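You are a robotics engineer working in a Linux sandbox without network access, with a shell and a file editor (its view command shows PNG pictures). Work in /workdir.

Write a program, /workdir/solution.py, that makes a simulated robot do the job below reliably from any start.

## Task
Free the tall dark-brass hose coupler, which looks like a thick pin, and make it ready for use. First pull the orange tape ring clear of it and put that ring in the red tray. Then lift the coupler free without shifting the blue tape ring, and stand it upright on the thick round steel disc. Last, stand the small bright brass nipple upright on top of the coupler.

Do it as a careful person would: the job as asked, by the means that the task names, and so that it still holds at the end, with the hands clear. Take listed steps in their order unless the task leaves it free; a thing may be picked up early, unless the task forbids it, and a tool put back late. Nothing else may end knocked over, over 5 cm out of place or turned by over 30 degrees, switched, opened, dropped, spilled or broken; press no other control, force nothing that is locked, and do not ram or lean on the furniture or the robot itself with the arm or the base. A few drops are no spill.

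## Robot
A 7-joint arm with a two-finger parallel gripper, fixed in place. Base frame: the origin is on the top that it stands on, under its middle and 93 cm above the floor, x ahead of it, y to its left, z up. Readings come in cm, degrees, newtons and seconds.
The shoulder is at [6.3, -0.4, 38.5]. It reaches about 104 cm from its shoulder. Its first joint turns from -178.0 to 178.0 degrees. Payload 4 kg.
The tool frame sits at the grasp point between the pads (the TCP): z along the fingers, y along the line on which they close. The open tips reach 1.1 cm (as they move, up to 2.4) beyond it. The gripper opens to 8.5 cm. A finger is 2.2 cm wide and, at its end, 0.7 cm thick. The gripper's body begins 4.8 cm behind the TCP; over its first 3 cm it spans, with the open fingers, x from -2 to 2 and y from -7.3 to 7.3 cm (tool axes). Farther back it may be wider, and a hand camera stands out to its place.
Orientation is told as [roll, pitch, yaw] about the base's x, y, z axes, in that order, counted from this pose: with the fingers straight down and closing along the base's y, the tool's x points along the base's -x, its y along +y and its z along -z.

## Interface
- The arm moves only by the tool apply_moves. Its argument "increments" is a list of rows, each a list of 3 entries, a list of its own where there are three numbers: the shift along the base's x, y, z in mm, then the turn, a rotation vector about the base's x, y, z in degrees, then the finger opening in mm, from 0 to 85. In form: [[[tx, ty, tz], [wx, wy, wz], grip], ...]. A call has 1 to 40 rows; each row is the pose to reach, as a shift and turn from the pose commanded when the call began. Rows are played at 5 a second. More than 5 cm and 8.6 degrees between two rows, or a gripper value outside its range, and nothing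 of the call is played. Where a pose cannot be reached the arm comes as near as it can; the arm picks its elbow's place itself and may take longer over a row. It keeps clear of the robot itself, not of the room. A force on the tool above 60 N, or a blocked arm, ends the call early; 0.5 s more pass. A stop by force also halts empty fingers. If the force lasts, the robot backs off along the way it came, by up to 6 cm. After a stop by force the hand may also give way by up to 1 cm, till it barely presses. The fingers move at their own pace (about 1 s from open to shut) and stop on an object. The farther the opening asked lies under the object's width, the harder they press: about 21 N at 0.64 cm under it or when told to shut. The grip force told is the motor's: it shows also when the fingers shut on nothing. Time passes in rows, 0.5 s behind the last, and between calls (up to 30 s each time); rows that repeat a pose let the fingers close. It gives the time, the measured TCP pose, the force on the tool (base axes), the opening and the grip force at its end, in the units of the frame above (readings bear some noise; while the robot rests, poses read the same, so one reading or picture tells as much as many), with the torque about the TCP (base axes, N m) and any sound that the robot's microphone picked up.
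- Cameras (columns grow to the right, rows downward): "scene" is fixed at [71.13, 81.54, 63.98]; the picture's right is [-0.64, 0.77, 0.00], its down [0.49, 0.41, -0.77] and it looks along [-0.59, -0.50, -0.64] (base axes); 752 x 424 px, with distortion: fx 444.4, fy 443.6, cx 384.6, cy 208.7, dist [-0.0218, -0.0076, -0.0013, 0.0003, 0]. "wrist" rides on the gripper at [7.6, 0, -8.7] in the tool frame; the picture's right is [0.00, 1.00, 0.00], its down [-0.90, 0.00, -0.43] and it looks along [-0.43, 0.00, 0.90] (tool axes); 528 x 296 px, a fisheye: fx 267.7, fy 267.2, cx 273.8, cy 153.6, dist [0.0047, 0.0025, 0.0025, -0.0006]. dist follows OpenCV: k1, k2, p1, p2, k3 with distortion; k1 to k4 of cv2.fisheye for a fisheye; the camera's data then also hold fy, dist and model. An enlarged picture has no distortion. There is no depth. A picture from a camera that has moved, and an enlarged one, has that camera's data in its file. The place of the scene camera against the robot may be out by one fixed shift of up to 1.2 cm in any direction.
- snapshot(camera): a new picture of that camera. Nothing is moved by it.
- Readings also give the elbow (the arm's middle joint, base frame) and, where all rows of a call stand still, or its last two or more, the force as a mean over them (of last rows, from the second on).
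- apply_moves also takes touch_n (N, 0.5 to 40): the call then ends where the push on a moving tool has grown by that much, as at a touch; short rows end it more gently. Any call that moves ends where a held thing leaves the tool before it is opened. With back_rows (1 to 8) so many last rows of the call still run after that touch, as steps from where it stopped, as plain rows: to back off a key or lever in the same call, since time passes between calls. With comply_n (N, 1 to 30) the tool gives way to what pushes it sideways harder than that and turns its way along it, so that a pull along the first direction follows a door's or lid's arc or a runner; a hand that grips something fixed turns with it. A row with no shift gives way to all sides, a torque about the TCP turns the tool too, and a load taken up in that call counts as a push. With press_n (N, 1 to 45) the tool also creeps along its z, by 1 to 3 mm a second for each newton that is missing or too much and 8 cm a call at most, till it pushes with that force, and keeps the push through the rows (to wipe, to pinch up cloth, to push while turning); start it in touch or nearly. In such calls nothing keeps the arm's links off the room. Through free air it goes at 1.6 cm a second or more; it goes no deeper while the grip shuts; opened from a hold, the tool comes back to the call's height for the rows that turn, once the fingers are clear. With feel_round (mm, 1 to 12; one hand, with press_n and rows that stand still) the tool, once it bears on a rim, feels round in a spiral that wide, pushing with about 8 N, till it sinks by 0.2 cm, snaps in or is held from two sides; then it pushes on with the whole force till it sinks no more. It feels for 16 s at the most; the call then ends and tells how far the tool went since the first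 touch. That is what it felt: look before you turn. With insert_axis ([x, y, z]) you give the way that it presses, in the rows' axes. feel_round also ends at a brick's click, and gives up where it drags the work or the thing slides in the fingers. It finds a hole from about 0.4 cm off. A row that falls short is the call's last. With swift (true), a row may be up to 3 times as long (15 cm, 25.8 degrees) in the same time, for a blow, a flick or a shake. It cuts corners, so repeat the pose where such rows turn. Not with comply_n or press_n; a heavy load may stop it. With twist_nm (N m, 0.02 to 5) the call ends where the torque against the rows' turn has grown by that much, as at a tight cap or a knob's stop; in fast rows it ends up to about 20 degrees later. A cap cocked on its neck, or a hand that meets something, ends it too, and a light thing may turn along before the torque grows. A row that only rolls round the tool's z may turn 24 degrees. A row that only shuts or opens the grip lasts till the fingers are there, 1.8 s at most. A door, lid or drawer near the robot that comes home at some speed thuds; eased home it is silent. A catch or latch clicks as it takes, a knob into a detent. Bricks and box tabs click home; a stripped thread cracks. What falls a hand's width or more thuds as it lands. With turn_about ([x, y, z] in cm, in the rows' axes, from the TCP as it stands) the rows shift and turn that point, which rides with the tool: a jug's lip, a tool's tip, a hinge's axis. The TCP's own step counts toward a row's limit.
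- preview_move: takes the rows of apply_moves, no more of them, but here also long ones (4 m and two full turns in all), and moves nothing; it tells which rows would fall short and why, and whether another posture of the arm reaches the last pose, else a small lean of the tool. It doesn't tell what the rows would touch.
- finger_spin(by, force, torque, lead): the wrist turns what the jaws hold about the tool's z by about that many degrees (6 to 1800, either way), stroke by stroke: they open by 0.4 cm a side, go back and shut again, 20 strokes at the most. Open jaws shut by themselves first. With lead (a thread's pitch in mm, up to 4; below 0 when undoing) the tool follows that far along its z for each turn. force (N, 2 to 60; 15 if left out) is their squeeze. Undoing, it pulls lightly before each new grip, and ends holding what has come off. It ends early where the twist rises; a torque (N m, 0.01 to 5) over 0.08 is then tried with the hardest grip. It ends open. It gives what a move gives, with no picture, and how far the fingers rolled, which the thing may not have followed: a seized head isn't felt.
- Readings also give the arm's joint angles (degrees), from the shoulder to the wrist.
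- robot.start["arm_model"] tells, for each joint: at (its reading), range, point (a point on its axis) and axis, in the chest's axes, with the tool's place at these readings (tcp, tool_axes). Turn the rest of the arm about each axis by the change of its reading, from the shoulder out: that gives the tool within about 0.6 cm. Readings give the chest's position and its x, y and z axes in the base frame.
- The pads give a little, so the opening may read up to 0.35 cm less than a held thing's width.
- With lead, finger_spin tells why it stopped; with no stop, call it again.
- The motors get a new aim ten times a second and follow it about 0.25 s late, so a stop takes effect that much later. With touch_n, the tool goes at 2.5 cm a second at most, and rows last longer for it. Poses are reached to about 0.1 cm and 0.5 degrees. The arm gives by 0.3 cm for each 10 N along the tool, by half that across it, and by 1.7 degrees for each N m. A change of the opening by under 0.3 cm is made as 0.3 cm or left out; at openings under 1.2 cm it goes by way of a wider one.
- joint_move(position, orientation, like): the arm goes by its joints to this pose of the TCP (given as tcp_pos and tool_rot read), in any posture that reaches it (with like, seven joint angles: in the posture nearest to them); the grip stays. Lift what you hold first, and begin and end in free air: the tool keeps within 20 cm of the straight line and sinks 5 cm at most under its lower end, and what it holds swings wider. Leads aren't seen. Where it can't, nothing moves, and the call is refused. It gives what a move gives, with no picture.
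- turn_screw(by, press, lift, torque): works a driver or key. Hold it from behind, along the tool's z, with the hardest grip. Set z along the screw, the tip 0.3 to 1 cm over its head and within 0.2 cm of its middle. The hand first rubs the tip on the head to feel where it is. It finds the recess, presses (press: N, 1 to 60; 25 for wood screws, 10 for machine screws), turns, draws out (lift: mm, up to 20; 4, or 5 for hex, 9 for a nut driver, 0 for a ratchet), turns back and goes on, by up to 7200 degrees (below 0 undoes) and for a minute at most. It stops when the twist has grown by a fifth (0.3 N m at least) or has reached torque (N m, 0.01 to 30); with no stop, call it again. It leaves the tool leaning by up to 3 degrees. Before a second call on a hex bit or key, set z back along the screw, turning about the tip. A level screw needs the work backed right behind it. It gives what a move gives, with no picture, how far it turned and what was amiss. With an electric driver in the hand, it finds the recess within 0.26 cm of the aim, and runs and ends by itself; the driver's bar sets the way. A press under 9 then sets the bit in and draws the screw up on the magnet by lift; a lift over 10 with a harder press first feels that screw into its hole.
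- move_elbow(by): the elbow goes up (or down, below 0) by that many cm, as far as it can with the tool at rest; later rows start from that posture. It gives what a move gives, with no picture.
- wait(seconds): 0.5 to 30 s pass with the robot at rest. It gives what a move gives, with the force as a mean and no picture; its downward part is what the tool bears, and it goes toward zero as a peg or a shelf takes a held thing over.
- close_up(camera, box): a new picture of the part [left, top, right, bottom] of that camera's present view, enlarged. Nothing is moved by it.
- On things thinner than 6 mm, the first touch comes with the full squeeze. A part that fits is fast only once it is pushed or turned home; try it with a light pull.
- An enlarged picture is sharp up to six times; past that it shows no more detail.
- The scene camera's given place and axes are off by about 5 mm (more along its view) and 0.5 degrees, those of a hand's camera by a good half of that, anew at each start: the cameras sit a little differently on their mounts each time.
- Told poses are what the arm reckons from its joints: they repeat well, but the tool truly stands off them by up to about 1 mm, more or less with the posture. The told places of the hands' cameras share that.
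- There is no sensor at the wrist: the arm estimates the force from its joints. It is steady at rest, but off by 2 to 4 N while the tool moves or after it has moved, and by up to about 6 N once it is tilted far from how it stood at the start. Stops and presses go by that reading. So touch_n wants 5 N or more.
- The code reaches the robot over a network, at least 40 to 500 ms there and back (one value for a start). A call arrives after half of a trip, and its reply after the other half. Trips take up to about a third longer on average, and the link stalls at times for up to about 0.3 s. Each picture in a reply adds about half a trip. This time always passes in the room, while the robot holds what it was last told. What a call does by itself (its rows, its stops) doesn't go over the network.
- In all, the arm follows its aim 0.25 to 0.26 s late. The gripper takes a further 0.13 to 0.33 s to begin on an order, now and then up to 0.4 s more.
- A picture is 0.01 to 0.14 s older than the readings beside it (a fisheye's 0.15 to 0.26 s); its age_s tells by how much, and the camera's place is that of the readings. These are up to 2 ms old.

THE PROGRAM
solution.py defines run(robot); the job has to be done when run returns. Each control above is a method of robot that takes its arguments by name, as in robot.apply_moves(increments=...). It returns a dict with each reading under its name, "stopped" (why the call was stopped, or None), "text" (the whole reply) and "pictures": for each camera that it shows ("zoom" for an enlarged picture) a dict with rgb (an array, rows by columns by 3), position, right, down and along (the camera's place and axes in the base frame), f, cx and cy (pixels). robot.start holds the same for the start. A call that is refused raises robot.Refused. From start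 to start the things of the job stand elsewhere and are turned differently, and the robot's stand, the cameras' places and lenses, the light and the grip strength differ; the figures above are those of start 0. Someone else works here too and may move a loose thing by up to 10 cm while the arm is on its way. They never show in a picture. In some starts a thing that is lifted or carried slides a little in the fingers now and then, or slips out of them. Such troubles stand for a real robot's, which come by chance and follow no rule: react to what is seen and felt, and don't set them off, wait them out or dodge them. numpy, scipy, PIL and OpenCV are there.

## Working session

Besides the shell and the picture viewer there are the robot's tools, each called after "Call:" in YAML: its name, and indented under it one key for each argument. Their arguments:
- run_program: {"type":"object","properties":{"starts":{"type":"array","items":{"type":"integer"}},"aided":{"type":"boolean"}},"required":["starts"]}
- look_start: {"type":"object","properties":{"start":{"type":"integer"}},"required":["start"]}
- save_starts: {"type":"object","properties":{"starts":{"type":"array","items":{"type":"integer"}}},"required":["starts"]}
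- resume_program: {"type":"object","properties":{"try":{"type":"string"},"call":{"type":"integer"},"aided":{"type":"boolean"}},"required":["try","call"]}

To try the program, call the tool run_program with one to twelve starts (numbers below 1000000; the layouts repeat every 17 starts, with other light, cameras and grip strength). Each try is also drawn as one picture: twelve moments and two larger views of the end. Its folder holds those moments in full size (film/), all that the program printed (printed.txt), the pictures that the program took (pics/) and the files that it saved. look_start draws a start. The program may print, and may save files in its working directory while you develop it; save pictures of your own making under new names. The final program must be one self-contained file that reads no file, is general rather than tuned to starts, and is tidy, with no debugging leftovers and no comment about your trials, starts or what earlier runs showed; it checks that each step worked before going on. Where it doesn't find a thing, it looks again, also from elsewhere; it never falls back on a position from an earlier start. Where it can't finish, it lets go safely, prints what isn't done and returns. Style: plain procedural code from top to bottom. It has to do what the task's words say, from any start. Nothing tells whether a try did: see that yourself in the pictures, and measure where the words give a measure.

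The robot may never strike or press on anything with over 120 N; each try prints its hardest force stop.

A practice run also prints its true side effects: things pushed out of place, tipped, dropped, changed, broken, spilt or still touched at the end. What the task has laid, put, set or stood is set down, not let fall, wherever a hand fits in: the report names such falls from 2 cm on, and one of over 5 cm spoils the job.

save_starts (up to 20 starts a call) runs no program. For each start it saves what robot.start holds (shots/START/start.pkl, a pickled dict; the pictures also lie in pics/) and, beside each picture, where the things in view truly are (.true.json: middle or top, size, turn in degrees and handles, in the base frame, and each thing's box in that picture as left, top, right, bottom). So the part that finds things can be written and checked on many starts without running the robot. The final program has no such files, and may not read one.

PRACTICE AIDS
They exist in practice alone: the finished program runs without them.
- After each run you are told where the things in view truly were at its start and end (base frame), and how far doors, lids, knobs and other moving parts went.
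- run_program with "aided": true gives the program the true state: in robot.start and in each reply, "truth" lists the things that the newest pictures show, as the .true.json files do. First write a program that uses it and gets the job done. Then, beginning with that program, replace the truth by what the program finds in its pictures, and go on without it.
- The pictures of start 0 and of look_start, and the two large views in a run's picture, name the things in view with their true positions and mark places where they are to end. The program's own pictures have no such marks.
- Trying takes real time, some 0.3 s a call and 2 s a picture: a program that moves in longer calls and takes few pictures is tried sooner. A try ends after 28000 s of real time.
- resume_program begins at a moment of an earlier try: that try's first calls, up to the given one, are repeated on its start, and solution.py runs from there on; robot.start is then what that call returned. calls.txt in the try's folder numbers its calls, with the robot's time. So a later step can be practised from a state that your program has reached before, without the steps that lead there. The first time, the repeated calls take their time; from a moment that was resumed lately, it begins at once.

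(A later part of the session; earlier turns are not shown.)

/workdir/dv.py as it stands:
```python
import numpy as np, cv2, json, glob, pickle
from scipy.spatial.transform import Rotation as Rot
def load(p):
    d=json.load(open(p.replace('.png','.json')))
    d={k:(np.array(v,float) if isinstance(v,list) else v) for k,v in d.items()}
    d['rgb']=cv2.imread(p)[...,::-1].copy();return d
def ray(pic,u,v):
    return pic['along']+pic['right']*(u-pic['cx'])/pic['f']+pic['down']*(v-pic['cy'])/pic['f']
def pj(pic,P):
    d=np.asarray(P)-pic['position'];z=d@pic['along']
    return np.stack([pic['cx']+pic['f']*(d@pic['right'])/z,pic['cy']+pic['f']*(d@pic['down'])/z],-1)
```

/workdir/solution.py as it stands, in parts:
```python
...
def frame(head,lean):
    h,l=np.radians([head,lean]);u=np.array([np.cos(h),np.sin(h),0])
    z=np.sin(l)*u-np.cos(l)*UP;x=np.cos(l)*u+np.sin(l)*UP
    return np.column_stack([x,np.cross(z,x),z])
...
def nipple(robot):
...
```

View /workdir/runs/005_start8/film.png

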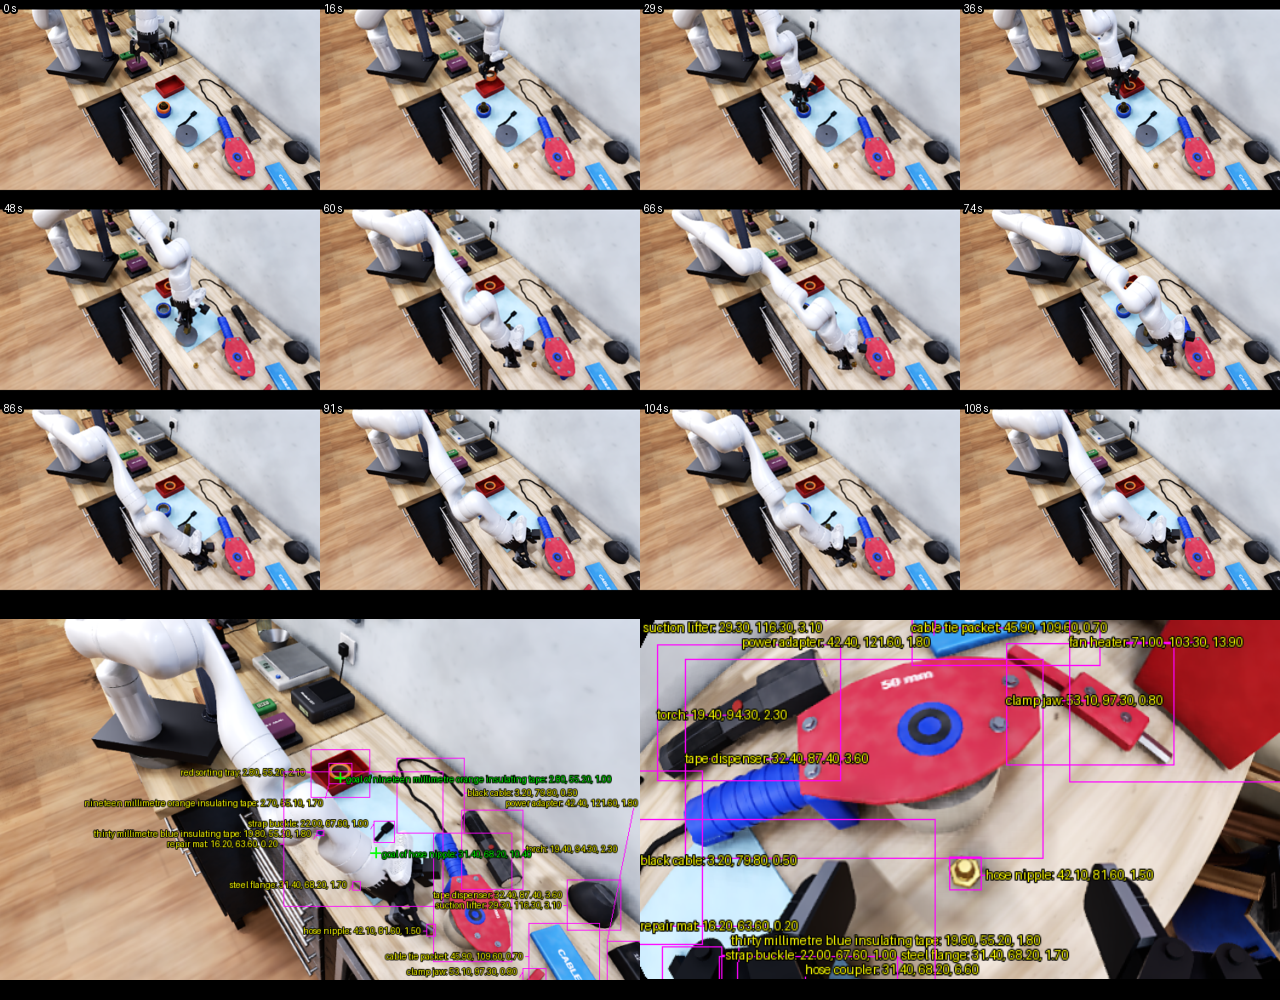

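```bash
mkdir -p /workdir/src; cd /workdir; cat > src/a_shapes.py <<'E'
"""Frees the hose coupler from its tape rings, stands it on the steel disc and tops it with the nipple.

Lengths are in cm and angles in degrees, in the base frame. The pose of a thing is (foot, axes): the middle
of its foot and a matrix whose last column is its own axis. A stance of the hand is [x, y, z, heading, lean]:
the fingers close along a level line and lean towards the heading, with the hand camera on the far side.
"""
from functools import lru_cache

import cv2
import numpy as np
from scipy.spatial.transform import Rotation

UP = np.array([0.0, 0.0, 1.0])
MAT = 0.3


# ---------------------------------------------------------------- shapes

def part(sides, profile, bore=0.0, core=(0.0, 0.0), at=(0.0, 0.0)):
    """A prism or round body: profile lists (height, radius across flats), core stretches it to an oblong."""
    return sides, tuple(profile), bore, core, at


def block(x, y, z):
    core = ((x[1] - x[0]) / 2 - 0.1, (y[1] - y[0]) / 2 - 0.1)
    return part(4, [(z[0], 0.1), (z[1], 0.1)], core=core, at=(sum(x) / 2, sum(y) / 2))


SHAPES = {
    "ring": (part(24, [(0, 3.18), (1.9, 3.18)], bore=2.05),),
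    "blue ring": (part(24, [(0, 3.78), (3.0, 3.78)], bore=2.65),),
    "tray": (part(24, [(0, 0.9), (3.5, 0.9)], bore=0.6, core=(6.1, 4.1)),
             part(24, [(0, 0.6), (0.4, 0.6)], core=(6.1, 4.1))),
    "disc": (part(32, [(0, 4.98), (2.8, 4.98)], bore=0.39),),
    "coupler": (part(6, [(0, 1.4), (4.9, 1.4), (5.0, 1.31)]),
                part(24, [(5.0, 1.19), (6.9, 1.19), (7.0, 1.1)])),
    "nipple": (part(6, [(0, 1.0), (0.72, 1.0), (0.8, 0.93)]),
               part(24, [(0.8, 0.68), (1.6, 0.68), (1.8, 0.5), (2.1, 0.64), (3.0, 0.39)])),
}


def height(name):
    return max(profile[-1][0] for _, profile, *_ in SHAPES[name])


def tip(width):
    """How far the fingertips reach beyond the TCP at this opening."""
    return np.sqrt(5.75 ** 2 - (width / 2 - 0.55) ** 2) - 3.3


def pads(width):
    w, t = width / 2, tip(width)
    return tuple(block((-1.1, 1.1), y, (t - 3.75, t)) for y in ((w, w + 0.7), (-w - 0.7, -w)))


def hand_shape(width):
    w, t = width / 2, tip(width)
    parts = [block((-2.0, 2.0), (-max(6.4, w + 3.05), max(6.4, w + 3.05)), (-8.5, -4.8)),
             part(12, [(-36.0, 4.8), (-24.0, 4.8), (-22.0, 3.8), (-8.0, 3.8)]),
             block((-5.4, -3.0), (-2.0, 2.0), (-12.5, -8.0)),
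             block((3.0, 9.6), (-1.6, 1.6), (-13.0, -8.9)),
             block((3.0, 8.0), (-4.6, 4.6), (-17.5, -13.0))]
    for side in (1, -1):
        parts.append(block((-0.8, 0.8), sorted((side * (w + 0.6), side * (w + 1.4))), (t - 3.9, t - 0.5)))
        parts.append(block((-1.95, 1.95), sorted((side * w, side * (w + 3.05))), (-4.9, t - 3.9)))
    return pads(width) + tuple(parts)


def distance(shape, points):
    """Distance of points (in the shape's own frame) from the shape, below 0 inside it."""
    nearest = np.full(points.shape[:-1], np.inf)
    for sides, profile, bore, core, at in shape:
        x, y = np.abs(points[..., 0] - at[0]) - core[0], np.abs(points[..., 1] - at[1]) - core[1]
        if sides == 4:
            out = np.maximum(x, y)
        elif sides == 6:
            out = np.maximum(x, 0.5 * x + 0.866 * y)
        else:
            out = np.hypot(np.maximum(x, 0), np.maximum(y, 0)) + np.minimum(np.maximum(x, y), 0)
        levels, radii = np.array(profile).T
        z = points[..., 2]
        across = out - np.interp(z, levels, radii)
        if bore:
            across = np.maximum(across, bore - out)
        along = np.maximum(levels[0] - z, z - levels[-1])
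        outside = np.hypot(np.maximum(across, 0), np.maximum(along, 0))
        nearest = np.minimum(nearest, outside + np.minimum(np.maximum(across, along), 0))
    return nearest


@lru_cache(None)
def mesh(shape, step):
    """Samples a shape: rows of (point, normal) on its faces, and (point, tangent, two normals) on its edges."""
    faces, edges = [], []
    for sides, profile, bore, core, at in shape:
        angle = np.arange(sides) * 2 * np.pi / sides
        outward = np.column_stack([np.cos(angle), np.sin(angle)])
        corner = np.column_stack([np.cos(angle + np.pi / sides), np.sin(angle + np.pi / sides)])
        loop = [(profile[0][0], bore), *profile, (profile[-1][0], bore)]
        rims = [np.column_stack([at + np.sign(corner) * core + corner * r / np.cos(np.pi / sides), [z] * sides])
                for z, r in loop]
        bands = len(loop) if bore else len(loop) - 1
        normals = []
        for j in range(bands):
            rise, widening = np.subtract(loop[(j + 1) % len(loop)], loop[j])
            normals.append(np.column_stack([outward * rise, [-widening] * sides]) / np.hypot(rise, widening))
        for j in range(bands):
            low, high = rims[j], rims[(j + 1) % len(loop)]
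            for k in range(sides):
                lines = [(low[k], high[k], normals[j][k], normals[j][(k + 1) % sides])]
                if bore or j:
                    lines.append((low[k - 1], low[k], normals[j][k], normals[j - 1][k]))
                for a, b, n, m in lines:
                    length = np.linalg.norm(b - a)
                    count = int(length / step + (k * 0.618) % 1)
                    if n @ m < 0.999:
                        edges += [(a + (b - a) * (i + 0.5) / count, (b - a) / length, n, m) for i in range(count)]
                for u in np.linspace(0, 1, int(np.linalg.norm(high[k] - low[k]) / step) + 2):
                    a, b = low[k - 1] + u * (high[k - 1] - low[k - 1]), low[k] + u * (high[k] - low[k])
                    count = int(np.linalg.norm(b - a) / step) + 1
                    faces += [(a + (b - a) * i / count, normals[j][k]) for i in range(count)]
    return np.array(faces), np.array(edges)


def turn(vector):
    return Rotation.from_rotvec(np.asarray(vector, float), degrees=True).as_matrix()


def to_base(pose, points):
    return pose[0] + points @ pose[1].T


def to_own(pose, points):
    return (points - pose[0]) @ pose[1]


def tilt(pose):
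    return np.degrees(np.arccos(np.clip(pose[1][2, 2], -1, 1)))


E
cat > src/b_vision.py <<'E'
# ---------------------------------------------------------------- fitting shapes to pictures

def project(pic, points):
    """Pixel (column, row) of points in the base frame."""
    c = (points - pic["position"]) @ np.column_stack([pic["right"], pic["down"], pic["along"]])
    x, y = c[..., 0] / np.maximum(c[..., 2], 0.01), c[..., 1] / np.maximum(c[..., 2], 0.01)
    if pic.get("model") == "fisheye":
        r = np.hypot(x, y) + 1e-9
        a = np.arctan(r)
        scale = a * np.polyval([*pic["dist"][::-1], 1], a * a) / r
        x, y = x * scale, y * scale
    elif pic.get("model") == "radial":
        k1, k2, p1, p2, k3 = pic["dist"]
        r2 = np.minimum(x * x + y * y, 1.5)
        scale = np.polyval([k3, k2, k1, 1], r2)
        x, y = (x * scale + 2 * p1 * x * y + p2 * (r2 + 2 * x * x),
                y * scale + 2 * p2 * x * y + p1 * (r2 + 2 * y * y))
    return np.stack([pic["cx"] + pic["f"] * x, pic["cy"] + pic.get("fy", pic["f"]) * y], axis=-1)


def in_view(pic, pixels):
    return np.all((pixels > 2) & (pixels < np.array(pic["rgb"].shape[1::-1]) - 3), axis=-1)


def read(image, pixels):
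    """Values of an image at the pixels, 0 outside of it."""
    padded = np.clip(np.rint(pixels), -1, image.shape[1::-1]).astype(int)
    inside = np.all((padded >= 0) & (padded < image.shape[1::-1]), axis=-1)
    return image[padded[..., 1] * inside, padded[..., 0] * inside] * inside


def pixels_per_cm(pic, point):
    return pic["f"] / np.linalg.norm(point - pic["position"])


def colour_mask(pic, name):
    if name not in pic["cache"]:
        smooth = cv2.GaussianBlur(pic["rgb"].astype(np.float32) / 255, (0, 0), 0.7)
        hue, sat, val = cv2.split(cv2.cvtColor(smooth, cv2.COLOR_RGB2HSV))
        mat = (hue > 170) & (hue < 220) & (sat > 0.08) & (sat < 0.55) & (val > 0.45)
        pic["cache"].update({
            "ring": (hue > 8) & (hue < 33) & (sat > 0.5) & (val > 0.3),
            "blue ring": (hue > 212) & (hue < 250) & (sat > 0.5) & (val > 0.2),
            "tray": ((hue > 338) | (hue < 12)) & (sat > 0.5) & (val > 0.1),
            "disc": (sat < 0.36) & (val > 0.2) & ((hue > 205) | (sat < 0.12)),
            "coupler": (hue > 22) & (hue < 100) & (sat > 0.36) | (val < 0.33),
            "nipple": (hue > 26) & (hue < 66) & (sat > 0.4),
            "pads": (val < 0.55) & (sat < 0.4) | (val < 0.15),
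            "mat": mat,
            "bare": mat | (hue > 10) & (hue < 50) & (sat < 0.62) & (val > 0.4) | (sat < 0.12) & (val > 0.8)})
    return pic["cache"][name]


def gradients(pic):
    """Products of the colour gradients: xx, yy, xy."""
    if "gradients" not in pic["cache"]:
        smooth = cv2.GaussianBlur(np.sqrt(pic["rgb"].astype(np.float32) + 8), (0, 0), 0.9)
        gx, gy = cv2.Sobel(smooth, -1, 1, 0) / 8, cv2.Sobel(smooth, -1, 0, 1) / 8
        pic["cache"]["gradients"] = np.dstack([(gx * gx).sum(2), (gy * gy).sum(2), (gx * gy).sum(2)])
    return pic["cache"]["gradients"]


def edge_field(pic, blur):
    """Per pixel, the doubled direction of the edge nearby as a complex number, of length 1 at a clear edge."""
    blur = round(max(blur, 0.7), 1)
    if blur not in pic["cache"]:
        products = gradients(pic)
        unit = products / (products[..., 0] + products[..., 1] + 0.05)[..., None]
        xx, yy, xy = cv2.split(cv2.GaussianBlur(unit, (0, 0), blur))
        pic["cache"][blur] = (xx - yy + 2j * xy) / (xx + yy + 0.5 / (1 + blur)) * (1 + 0.5 / (1 + blur))
    return pic["cache"][blur]


def visible(pic, shape, pose, others):
    """The edge points, their tangents and the face points of a shape that the camera can see."""
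    size = max(np.hypot(*core) + profile[0][1] + profile[-1][0] / 4 for _, profile, _, core, _ in shape)
    faces, edges = mesh(shape, size / 3)[0], mesh(shape, size / 12)[1]
    eye = to_own(pose, pic["position"])
    first, second = (np.sum((eye - edges[:, 0]) * edges[:, i], axis=1) > 0 for i in (2, 3))
    sharp = np.sum(edges[:, 2] * edges[:, 3], axis=1) < 0.85
    edges = edges[(first != second) | first & sharp]
    faces = faces[np.sum((eye - faces[:, 0]) * faces[:, 1], axis=1) > 0]
    points = np.vstack([edges[:, 0] + 0.015 * (edges[:, 2] + edges[:, 3]), faces[:, 0] + 0.03 * faces[:, 1]])
    rays = (eye - points) / np.linalg.norm(eye - points, axis=1)[:, None]
    path = points[:, None] + rays[:, None] * np.geomspace(0.12, 8.0, 22)[:, None]
    seen = distance(shape, path).min(axis=1) > -0.005
    for other, place in others:
        seen &= distance(other, to_own(place, to_base(pose, path))).min(axis=1) > 0.04
    edges, faces = edges[seen[:len(edges)]], faces[seen[len(edges):]]
    return to_base(pose, edges[:, 0]), edges[:, 1] @ pose[1].T, to_base(pose, faces[:, 0]), seen.mean()


def edge_normals(pic, points, tangents):
    along = project(pic, points + 0.01 * tangents) - project(pic, points)
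    return along[:, ::-1] * (1, -1) / (np.linalg.norm(along, axis=1)[:, None] + 1e-9)


def match(pic, name, shape, pose, others, blur, shifts=np.zeros((1, 3))):
    """How well edges and colour bear out the pose, from 0 to 1, for each of the shifts."""
    points, tangents, faces, share = visible(pic, shape, pose, others)
    if len(points) < 20 or len(faces) < 5:
        return np.zeros(len(shifts))
    doubled = (edge_normals(pic, points, tangents) @ (1, -1j)) ** 2
    pixels = project(pic, points + shifts[:, None])
    counted = np.maximum(in_view(pic, pixels).sum(axis=1), 0.6 * len(points))
    edge = (read(edge_field(pic, blur * pixels_per_cm(pic, pose[0])), pixels) * doubled).real.sum(axis=1) / counted
    pixels = project(pic, faces + shifts[:, None])
    colour = read(colour_mask(pic, name), pixels).sum(axis=1) / (in_view(pic, pixels).sum(axis=1) + 1)
    return edge * np.minimum(colour / 0.55, 1) * min(share / 0.2, 1)


def refine(pic, name, shape, pose, others, spread, span):
    """Draws the shape's edges onto those in the picture. spread: how far shift and turn may be out, per axis."""
    middle = np.array([0, 0, shape[-1][1][-1][0] / 2])
    change = np.zeros(6)
    scale = pixels_per_cm(pic, pose[0])
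    for reach in np.maximum(np.geomspace(span, 0.05, 4) * scale, 1.5):
        points, tangents = visible(pic, shape, pose, others)[:2]
        if len(points) < 20:
            break
        points, tangents = to_own(pose, points), tangents @ pose[1]
        offsets = np.linspace(-reach, reach, 2 * int(max(reach, 10)) + 1)
        for _ in range(3):
            at, centre = to_base(pose, points), to_base(pose, middle)
            pixels, normals = project(pic, at), edge_normals(pic, at, tangents @ pose[1].T)
            probes = (pixels[:, None] + offsets[:, None] * normals[:, None]).astype(np.float32)
            xx, yy, xy = cv2.split(cv2.remap(gradients(pic), probes, None, cv2.INTER_LINEAR))
            nx, ny = normals[:, :1], normals[:, 1:]
            across = np.sqrt(np.maximum(nx * nx * xx + ny * ny * yy + 2 * nx * ny * xy, 0))
            peak = (across > np.roll(across, 1, 1)) & (across >= np.roll(across, -1, 1)) & (across ** 2 > 0.8 * (xx + yy))
            peak[:, [0, -1]] = False
            merit = peak * across ** 2 / (across ** 2 + 0.1) * np.exp(-(offsets / reach) ** 2)
            miss, weight = offsets[merit.argmax(axis=1)], merit.max(axis=1) * in_view(pic, pixels)
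            motions = [np.broadcast_to(e, at.shape) for e in np.eye(3)]
            motions += [np.cross(np.radians(e), at - centre) for e in np.eye(3)]
            slopes = np.column_stack([np.sum((project(pic, at + 0.01 * m) - pixels) * normals, axis=1) * 100
                                      for m in motions])
            prior = np.diag((0.6 * reach / np.asarray(spread)) ** 2)
            step = np.zeros(6)
            for _ in range(3):
                trust = weight / (1 + ((miss - slopes @ step) / (0.4 * reach)) ** 2)
                step = np.linalg.solve(slopes.T * trust @ slopes + prior, slopes.T * trust @ miss - prior @ change)
            change += step
            axes = turn(step[3:]) @ pose[1]
            pose = centre + step[:3] - axes @ middle, axes
    return pose, match(pic, name, shape, pose, others, 0.02)[0]


E
cat src/a_shapes.py src/b_vision.py > core.py
cat >> dv.py <<'E'
import core as K
def L(p):
    d=load(p);d['cache']={};return d
def overlay(pic,shape,pose,others=(),s=2,col=(0,255,0),im=None,crop=True):
    if im is None: im=cv2.resize((255*(pic['rgb']/255.)**0.75).astype(np.uint8),None,fx=s,fy=s,interpolation=cv2.INTER_CUBIC)
    P=K.visible(pic,shape,pose,others)[0];q=(K.project(pic,P)+.5)*s-.5
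    for a in q:
        if abs(a).max()<1e4: cv2.circle(im,(int(a[0]*16),int(a[1]*16)),16,col,-1,cv2.LINE_AA,4)
    if crop:
        c=(q.min(0)+q.max(0))/2;r=int((q.max(0)-q.min(0)).max()*.58)
        return cv2.getRectSubPix(im,(2*r,2*r),tuple(map(float,c)))
    return im
def sheet(ims,cols,W,out='m.png'):
    ims=[cv2.resize(i,(W,W),interpolation=cv2.INTER_AREA if i.shape[0]>W else cv2.INTER_CUBIC) for i in ims]
    while len(ims)%cols: ims.append(ims[0]*0)
    cv2.imwrite(out,np.vstack([np.hstack(ims[i:i+cols]) for i in range(0,len(ims),cols)])[...,::-1])
E
cat > t1.py <<'E'
from dv import *
import time
def fit(f,name,foot,spins,others=()):
    pic=L(f);sh=K.SHAPES[name];t=time.time()
    g=np.arange(-2,2.01,.1);sf=np.array([[x,y,0] for x in g for y in g]);best=None
    for s in spins:
        pose=(np.array(foot,float),K.turn([0,0,s]));m=K.match(pic,name,sh,pose,others,.08,sf)
        if best is None or m.max()>best[0]: best=(m.max(),(pose[0]+sf[m.argmax()],pose[1]))
    pose,q=K.refine(pic,name,sh,best[1],others,[1,1,1,.3,.3,30],.25)
    print(f[-12:],name,round(best[0],2),round(q,2),(pose[0]-foot).round(2),round(K.tilt(pose),1),round(time.time()-t,2))
    return overlay(pic,sh,pose,others,3)
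a='runs/003_start5/pics/';b='runs/004_start5/pics/'
H=range(0,60,10)
ims=[fit(a+'004_zoom.png','nipple',[39.2,64.9,0],H),fit(a+'021_zoom.png','nipple',[39.2,64.9,0],H),fit(b+'052_zoom.png','nipple',[39.2,64.9,0],H),
fit(b+'074_zoom.png','coupler',[31.4,68.2,3.1],H),fit(b+'046_zoom.png','coupler',[31.4,68.2,3.1],H),fit(b+'027_zoom.png','blue ring',[19.8,55.2,.3],[0]),
fit(b+'003_zoom.png','ring',[19.8,55.2,3.3],[0]),fit(b+'023_zoom.png','tray',[2.8,55.2,.3],[-45]),fit(a+'017_zoom.png','disc',[31.4,68.2,.3],[0])]
sheet(ims,3,620)
E
python3 t1.py
```

```text
004_zoom.png nipple 0.45 0.63 [-1.02 -0.69 -0.66] 0.0 0.89
021_zoom.png nipple 0.69 0.87 [-0.06  0.24 -0.  ] 0.2 0.7
052_zoom.png nipple 0.46 0.69 [-0.16  0.1  -0.03] 0.3 0.78
074_zoom.png coupler 0.73 0.88 [-1.24 -0.36 -0.83] 0.4 0.72
046_zoom.png coupler 0.65 0.84 [-0.13  0.22 -0.11] 0.2 0.73
027_zoom.png blue ring 0.34 0.27 [-1.05 -0.42 -0.05] 0.1 0.17
003_zoom.png ring 0.3 0.24 [-0.93 -0.25  0.46] 0.1 0.17
023_zoom.png tray 0.8 0.89 [ 0.01  0.3  -0.09] 0.3 0.2
017_zoom.png disc 0.75 0.92 [-0.04  0.31 -0.01] 0.1 0.17
```

View /workdir/m.png

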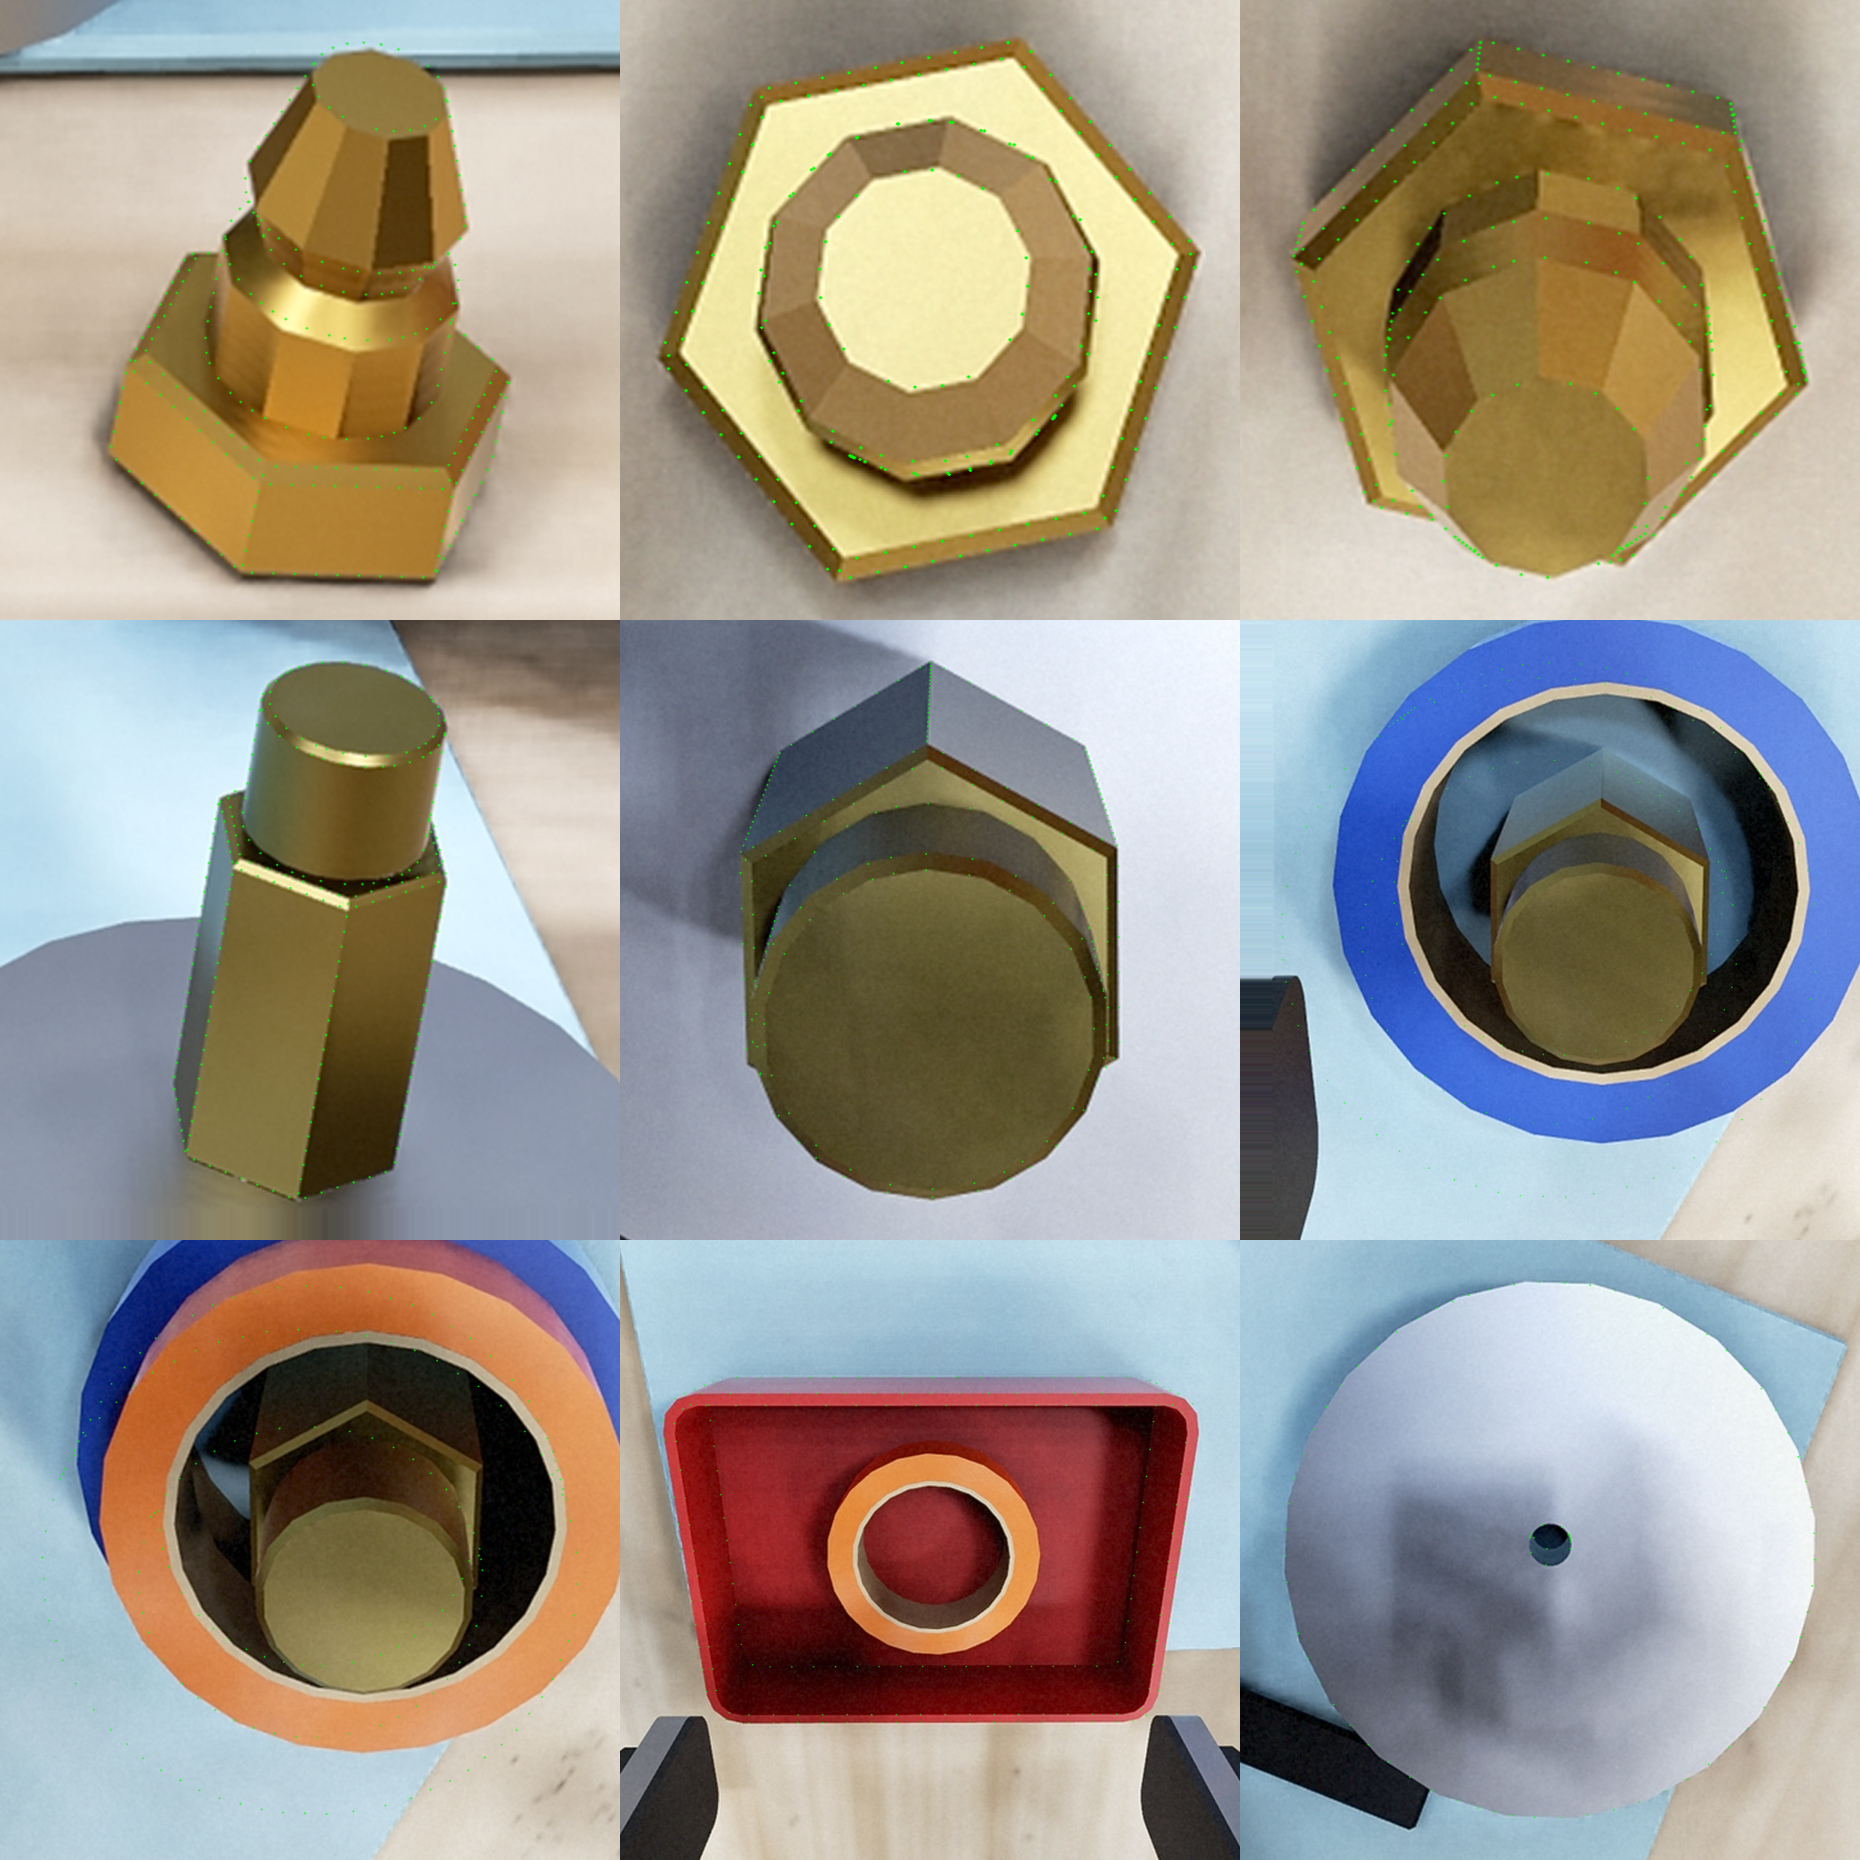

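```bash
cd /workdir; cat > t2.py <<'E'
from dv import *
from scipy.optimize import minimize
import sys
a='runs/003_start5/pics/';b='runs/004_start5/pics/'
def init(f,name,sh,foot,spins):
    pic=L(f);g=np.arange(-2,2.01,.1);sf=np.array([[x,y,0] for x in g for y in g]);best=None
    for s in spins:
        pose=(np.array(foot,float),K.turn([0,0,s]));m=K.match(pic,name,sh,pose,(),.08,sf)
        if best is None or m.max()>best[0]: best=(m.max(),(pose[0]+sf[m.argmax()],pose[1]))
    return pic,K.refine(pic,name,sh,best[1],(),[1,1,1,.3,.3,30],.25)[0]
def sc(pic,sh,pose):
    P,T=K.visible(pic,sh,pose,())[:2];q=K.project(pic,P).astype(np.float32);n=K.edge_normals(pic,P,T)
    xx,yy,xy=cv2.remap(K.gradients(pic),q[:,None],None,cv2.INTER_LINEAR)[:,0].T
    s=np.sqrt(np.maximum(n[:,0]**2*xx+n[:,1]**2*yy+2*n[:,0]*n[:,1]*xy,0));return np.mean(s/(s+.4))
def opt(name,mk,x,data,spins):
    x=np.array(x,float);D=[init(f,name,mk(x),ft,spins) for f,ft in data]
    for it,st in enumerate((.03,.02,.01,.01)):
        for i in range(len(x)):
            c=[]
            for d in np.arange(-3,4)*st:
                y=x.copy();y[i]+=d
                try:c.append(sum(sc(p,mk(y),po) for p,po in D))
                except Exception: c.append(0)
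            x[i]+=(np.argmax(c)-3)*st
        R=[K.refine(p,name,mk(x),po,(),[1,1,1,.3,.3,30],.1) for p,po in D];D=[(p,r[0]) for (p,_),r in zip(D,R)]
    print(name,x.round(2),[round(r[1],2) for r in R],[(r[0][0]-ft).round(2) for r,(f,ft) in zip(R,data)])
    return [overlay(p,mk(x),po,(),2) for p,po in D]
P=K.part;ims=[]
n=[39.2,64.9,0]
ims+=opt('nipple',lambda x:(P(6,[(0,1.0),(x[0],1.0),(x[1],x[2])]),P(24,[(x[1],x[3]),(x[4],x[3]),(x[5],x[6]),(x[7],x[8]),(3.0,x[9])])),[.8,.88,.92,.68,1.7,1.9,.5,2.15,.66,.41],[(a+'004_zoom.png',n),(a+'021_zoom.png',n),(b+'052_zoom.png',n)],range(0,60,10))
c=[19.8,55.2,3.3]
ims+=opt('ring',lambda x:(P(24,[(0,3.18),(1.9,3.18)],bore=x[0]),P(24,[(0,x[0]),(1.9,x[0])],bore=x[1])),[2.4,2.27],[(b+'003_zoom.png',c),(a+'014_zoom.png',c),(a+'002_zoom.png',c),(b+'023_zoom.png',[2.8,55.2,.7])],[0])[:2]
c=[19.8,55.2,.3]
ims+=opt('blue ring',lambda x:(P(24,[(0,3.78),(3,3.78)],bore=x[0]),P(24,[(0,x[0]),(3,x[0])],bore=x[1])),[2.88,2.72],[(b+'027_zoom.png',c),(b+'028_zoom.png',c)],[0])[:1]
c=[31.4,68.2,3.1]
opt('coupler',lambda x:(P(6,[(0,1.4),(x[0],1.4),(x[1],x[2])]),P(24,[(x[1],x[3]),(x[4],x[3]),(7.0,x[5])])),[4.9,5,1.31,1.19,6.9,1.1],[(b+'074_zoom.png',c),(b+'046_zoom.png',c),(b+'073_zoom.png',c)],range(0,60,10))
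opt('tray',lambda x:(P(24,[(0,x[0]),(3.5,x[0])],bore=x[0]-x[1],core=(7-x[0],5-x[0])),P(24,[(0,x[0]-x[1]),(x[2],x[0]-x[1])],core=(7-x[0],5-x[0]))),[.9,.3,.4],[(b+'023_zoom.png',[2.8,55.2,.3])],[-45])
sheet(ims,3,520)
E
time python3 t2.py
```

```text
nipple [0.78 0.91 0.92 0.68 1.61 1.79 0.49 2.21 0.64 0.39] [np.float64(0.72), np.float64(0.87), np.float64(0.67)] [array([-0.97, -0.85, -0.6 ]), array([-0.07,  0.24, -0.02]), array([-0.16,  0.1 , -0.09])]
ring [2.41 2.27] [np.float64(0.51), np.float64(0.6), np.float64(0.51), np.float64(0.85)] [array([-0.16,  0.2 , -0.  ]), array([-0.18,  0.22,  0.05]), array([-0.76, -1.23,  0.02]), array([ 0.04,  0.28, -0.03])]
blue ring [2.88 2.72] [np.float64(0.18), np.float64(0.29)] [array([-0.12,  0.21, -0.08]), array([-0.96, -1.02, -0.26])]
coupler [4.88 5.03 1.31 1.19 6.96 0.89] [np.float64(0.9), np.float64(0.87), np.float64(0.89)] [array([-1.35, -0.17, -0.97]), array([-0.14,  0.21, -0.14]), array([-0.24,  0.18, -0.16])]
tray [1.04 0.3  0.31] [np.float64(0.91)] [array([ 0.01,  0.3 , -0.07])]
real	0m31.227s
user	0m30.662s
sys	0m0.731s
```

View /workdir/m.png

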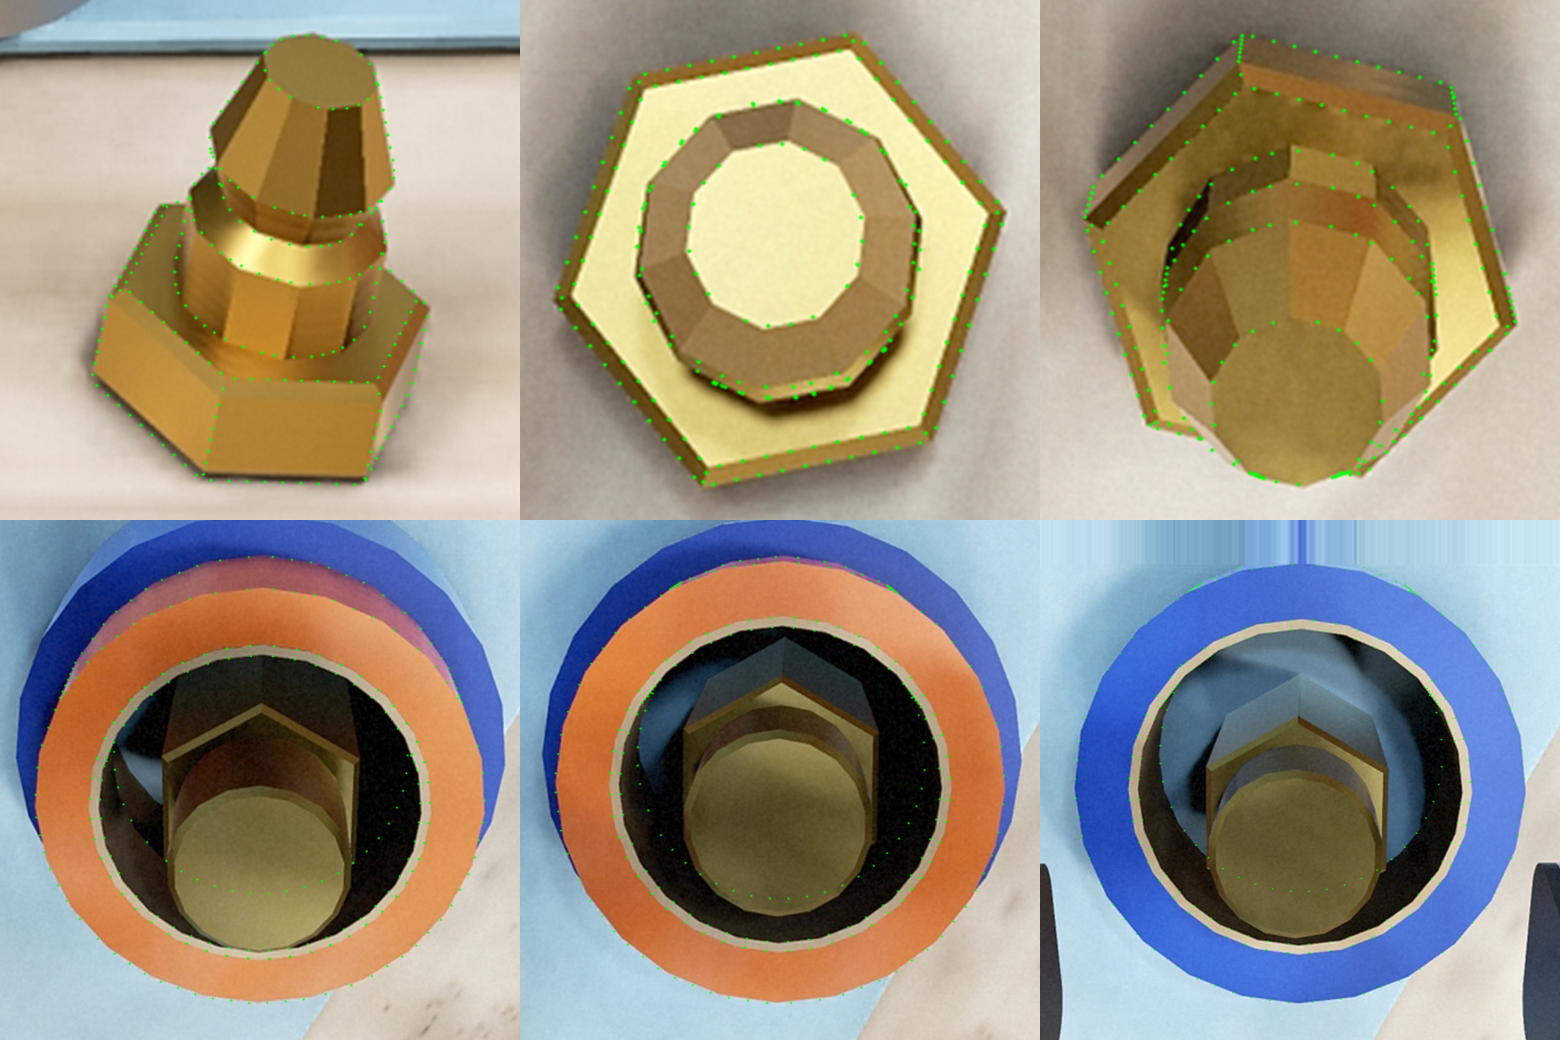

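```bash
cd /workdir; cat > solution.py <<'E'
import numpy as np, pickle
from scipy.spatial.transform import Rotation as Rot
R0=np.diag([-1.,1,-1]); UP=np.array([0,0,1.])
def rot_of(r): return Rot.from_euler('xyz',r['tool_rot'],degrees=True).as_matrix()@R0
def frame(head,lean):
    h,l=np.radians([head,lean]);u=np.array([np.cos(h),np.sin(h),0])
    z=np.sin(l)*u-np.cos(l)*UP;x=np.cos(l)*u+np.sin(l)*UP
    return np.column_stack([x,np.cross(z,x),z])
S={};OUT=[]
def go(robot,p,R,g,step=3.0,**kw):
    p=np.array(p,float);p0=np.array(S['r']['tcp_pos']);Ra=rot_of(S['r'])
    w=Rot.from_matrix(R@Ra.T).as_rotvec(degrees=True)
    n=int(max(1,np.ceil(np.linalg.norm(p-p0)/step),np.ceil(np.linalg.norm(w)/8)))
    S['r']=robot.apply_moves(increments=[[list((p-p0)*10*k/n),list(w*k/n),g] for k in list(range(1,n+1))+[n]],**kw)
def shot(robot,tag,box):
    z=robot.close_up(camera='wrist',box=box)
    OUT.append(dict(tag=tag,pic=z['pictures']['zoom'],r={k:S['r'][k] for k in ('tcp_pos','tool_rot','grip_width')},truth=z['truth']))
def run(robot):
    S['r']=robot.start
    T={t['name']:np.array(t['centre']) for t in robot.start['truth']}
    c=T['hose coupler'];a=np.degrees(np.arctan2(c[1],c[0]-6))
    shot(robot,'start',[140,170,410,280])
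    go(robot,[c[0],c[1],14],frame(a+80,0),85);shot(robot,'v1',[200,70,350,220])
    go(robot,[c[0],c[1],14],frame(a-80,0),85);shot(robot,'v2',[200,70,350,220])
    go(robot,[c[0],c[1],14],frame(a,0),85);shot(robot,'v3',[200,70,350,220])
    go(robot,[c[0],c[1],24],frame(a,30),85);shot(robot,'open',[140,170,410,280])
    go(robot,[c[0],c[1],24],frame(a,30),40);shot(robot,'mid',[195,150,355,280])
    pickle.dump(OUT,open('out.pkl','wb'))
E
```

```text
(no output)
```

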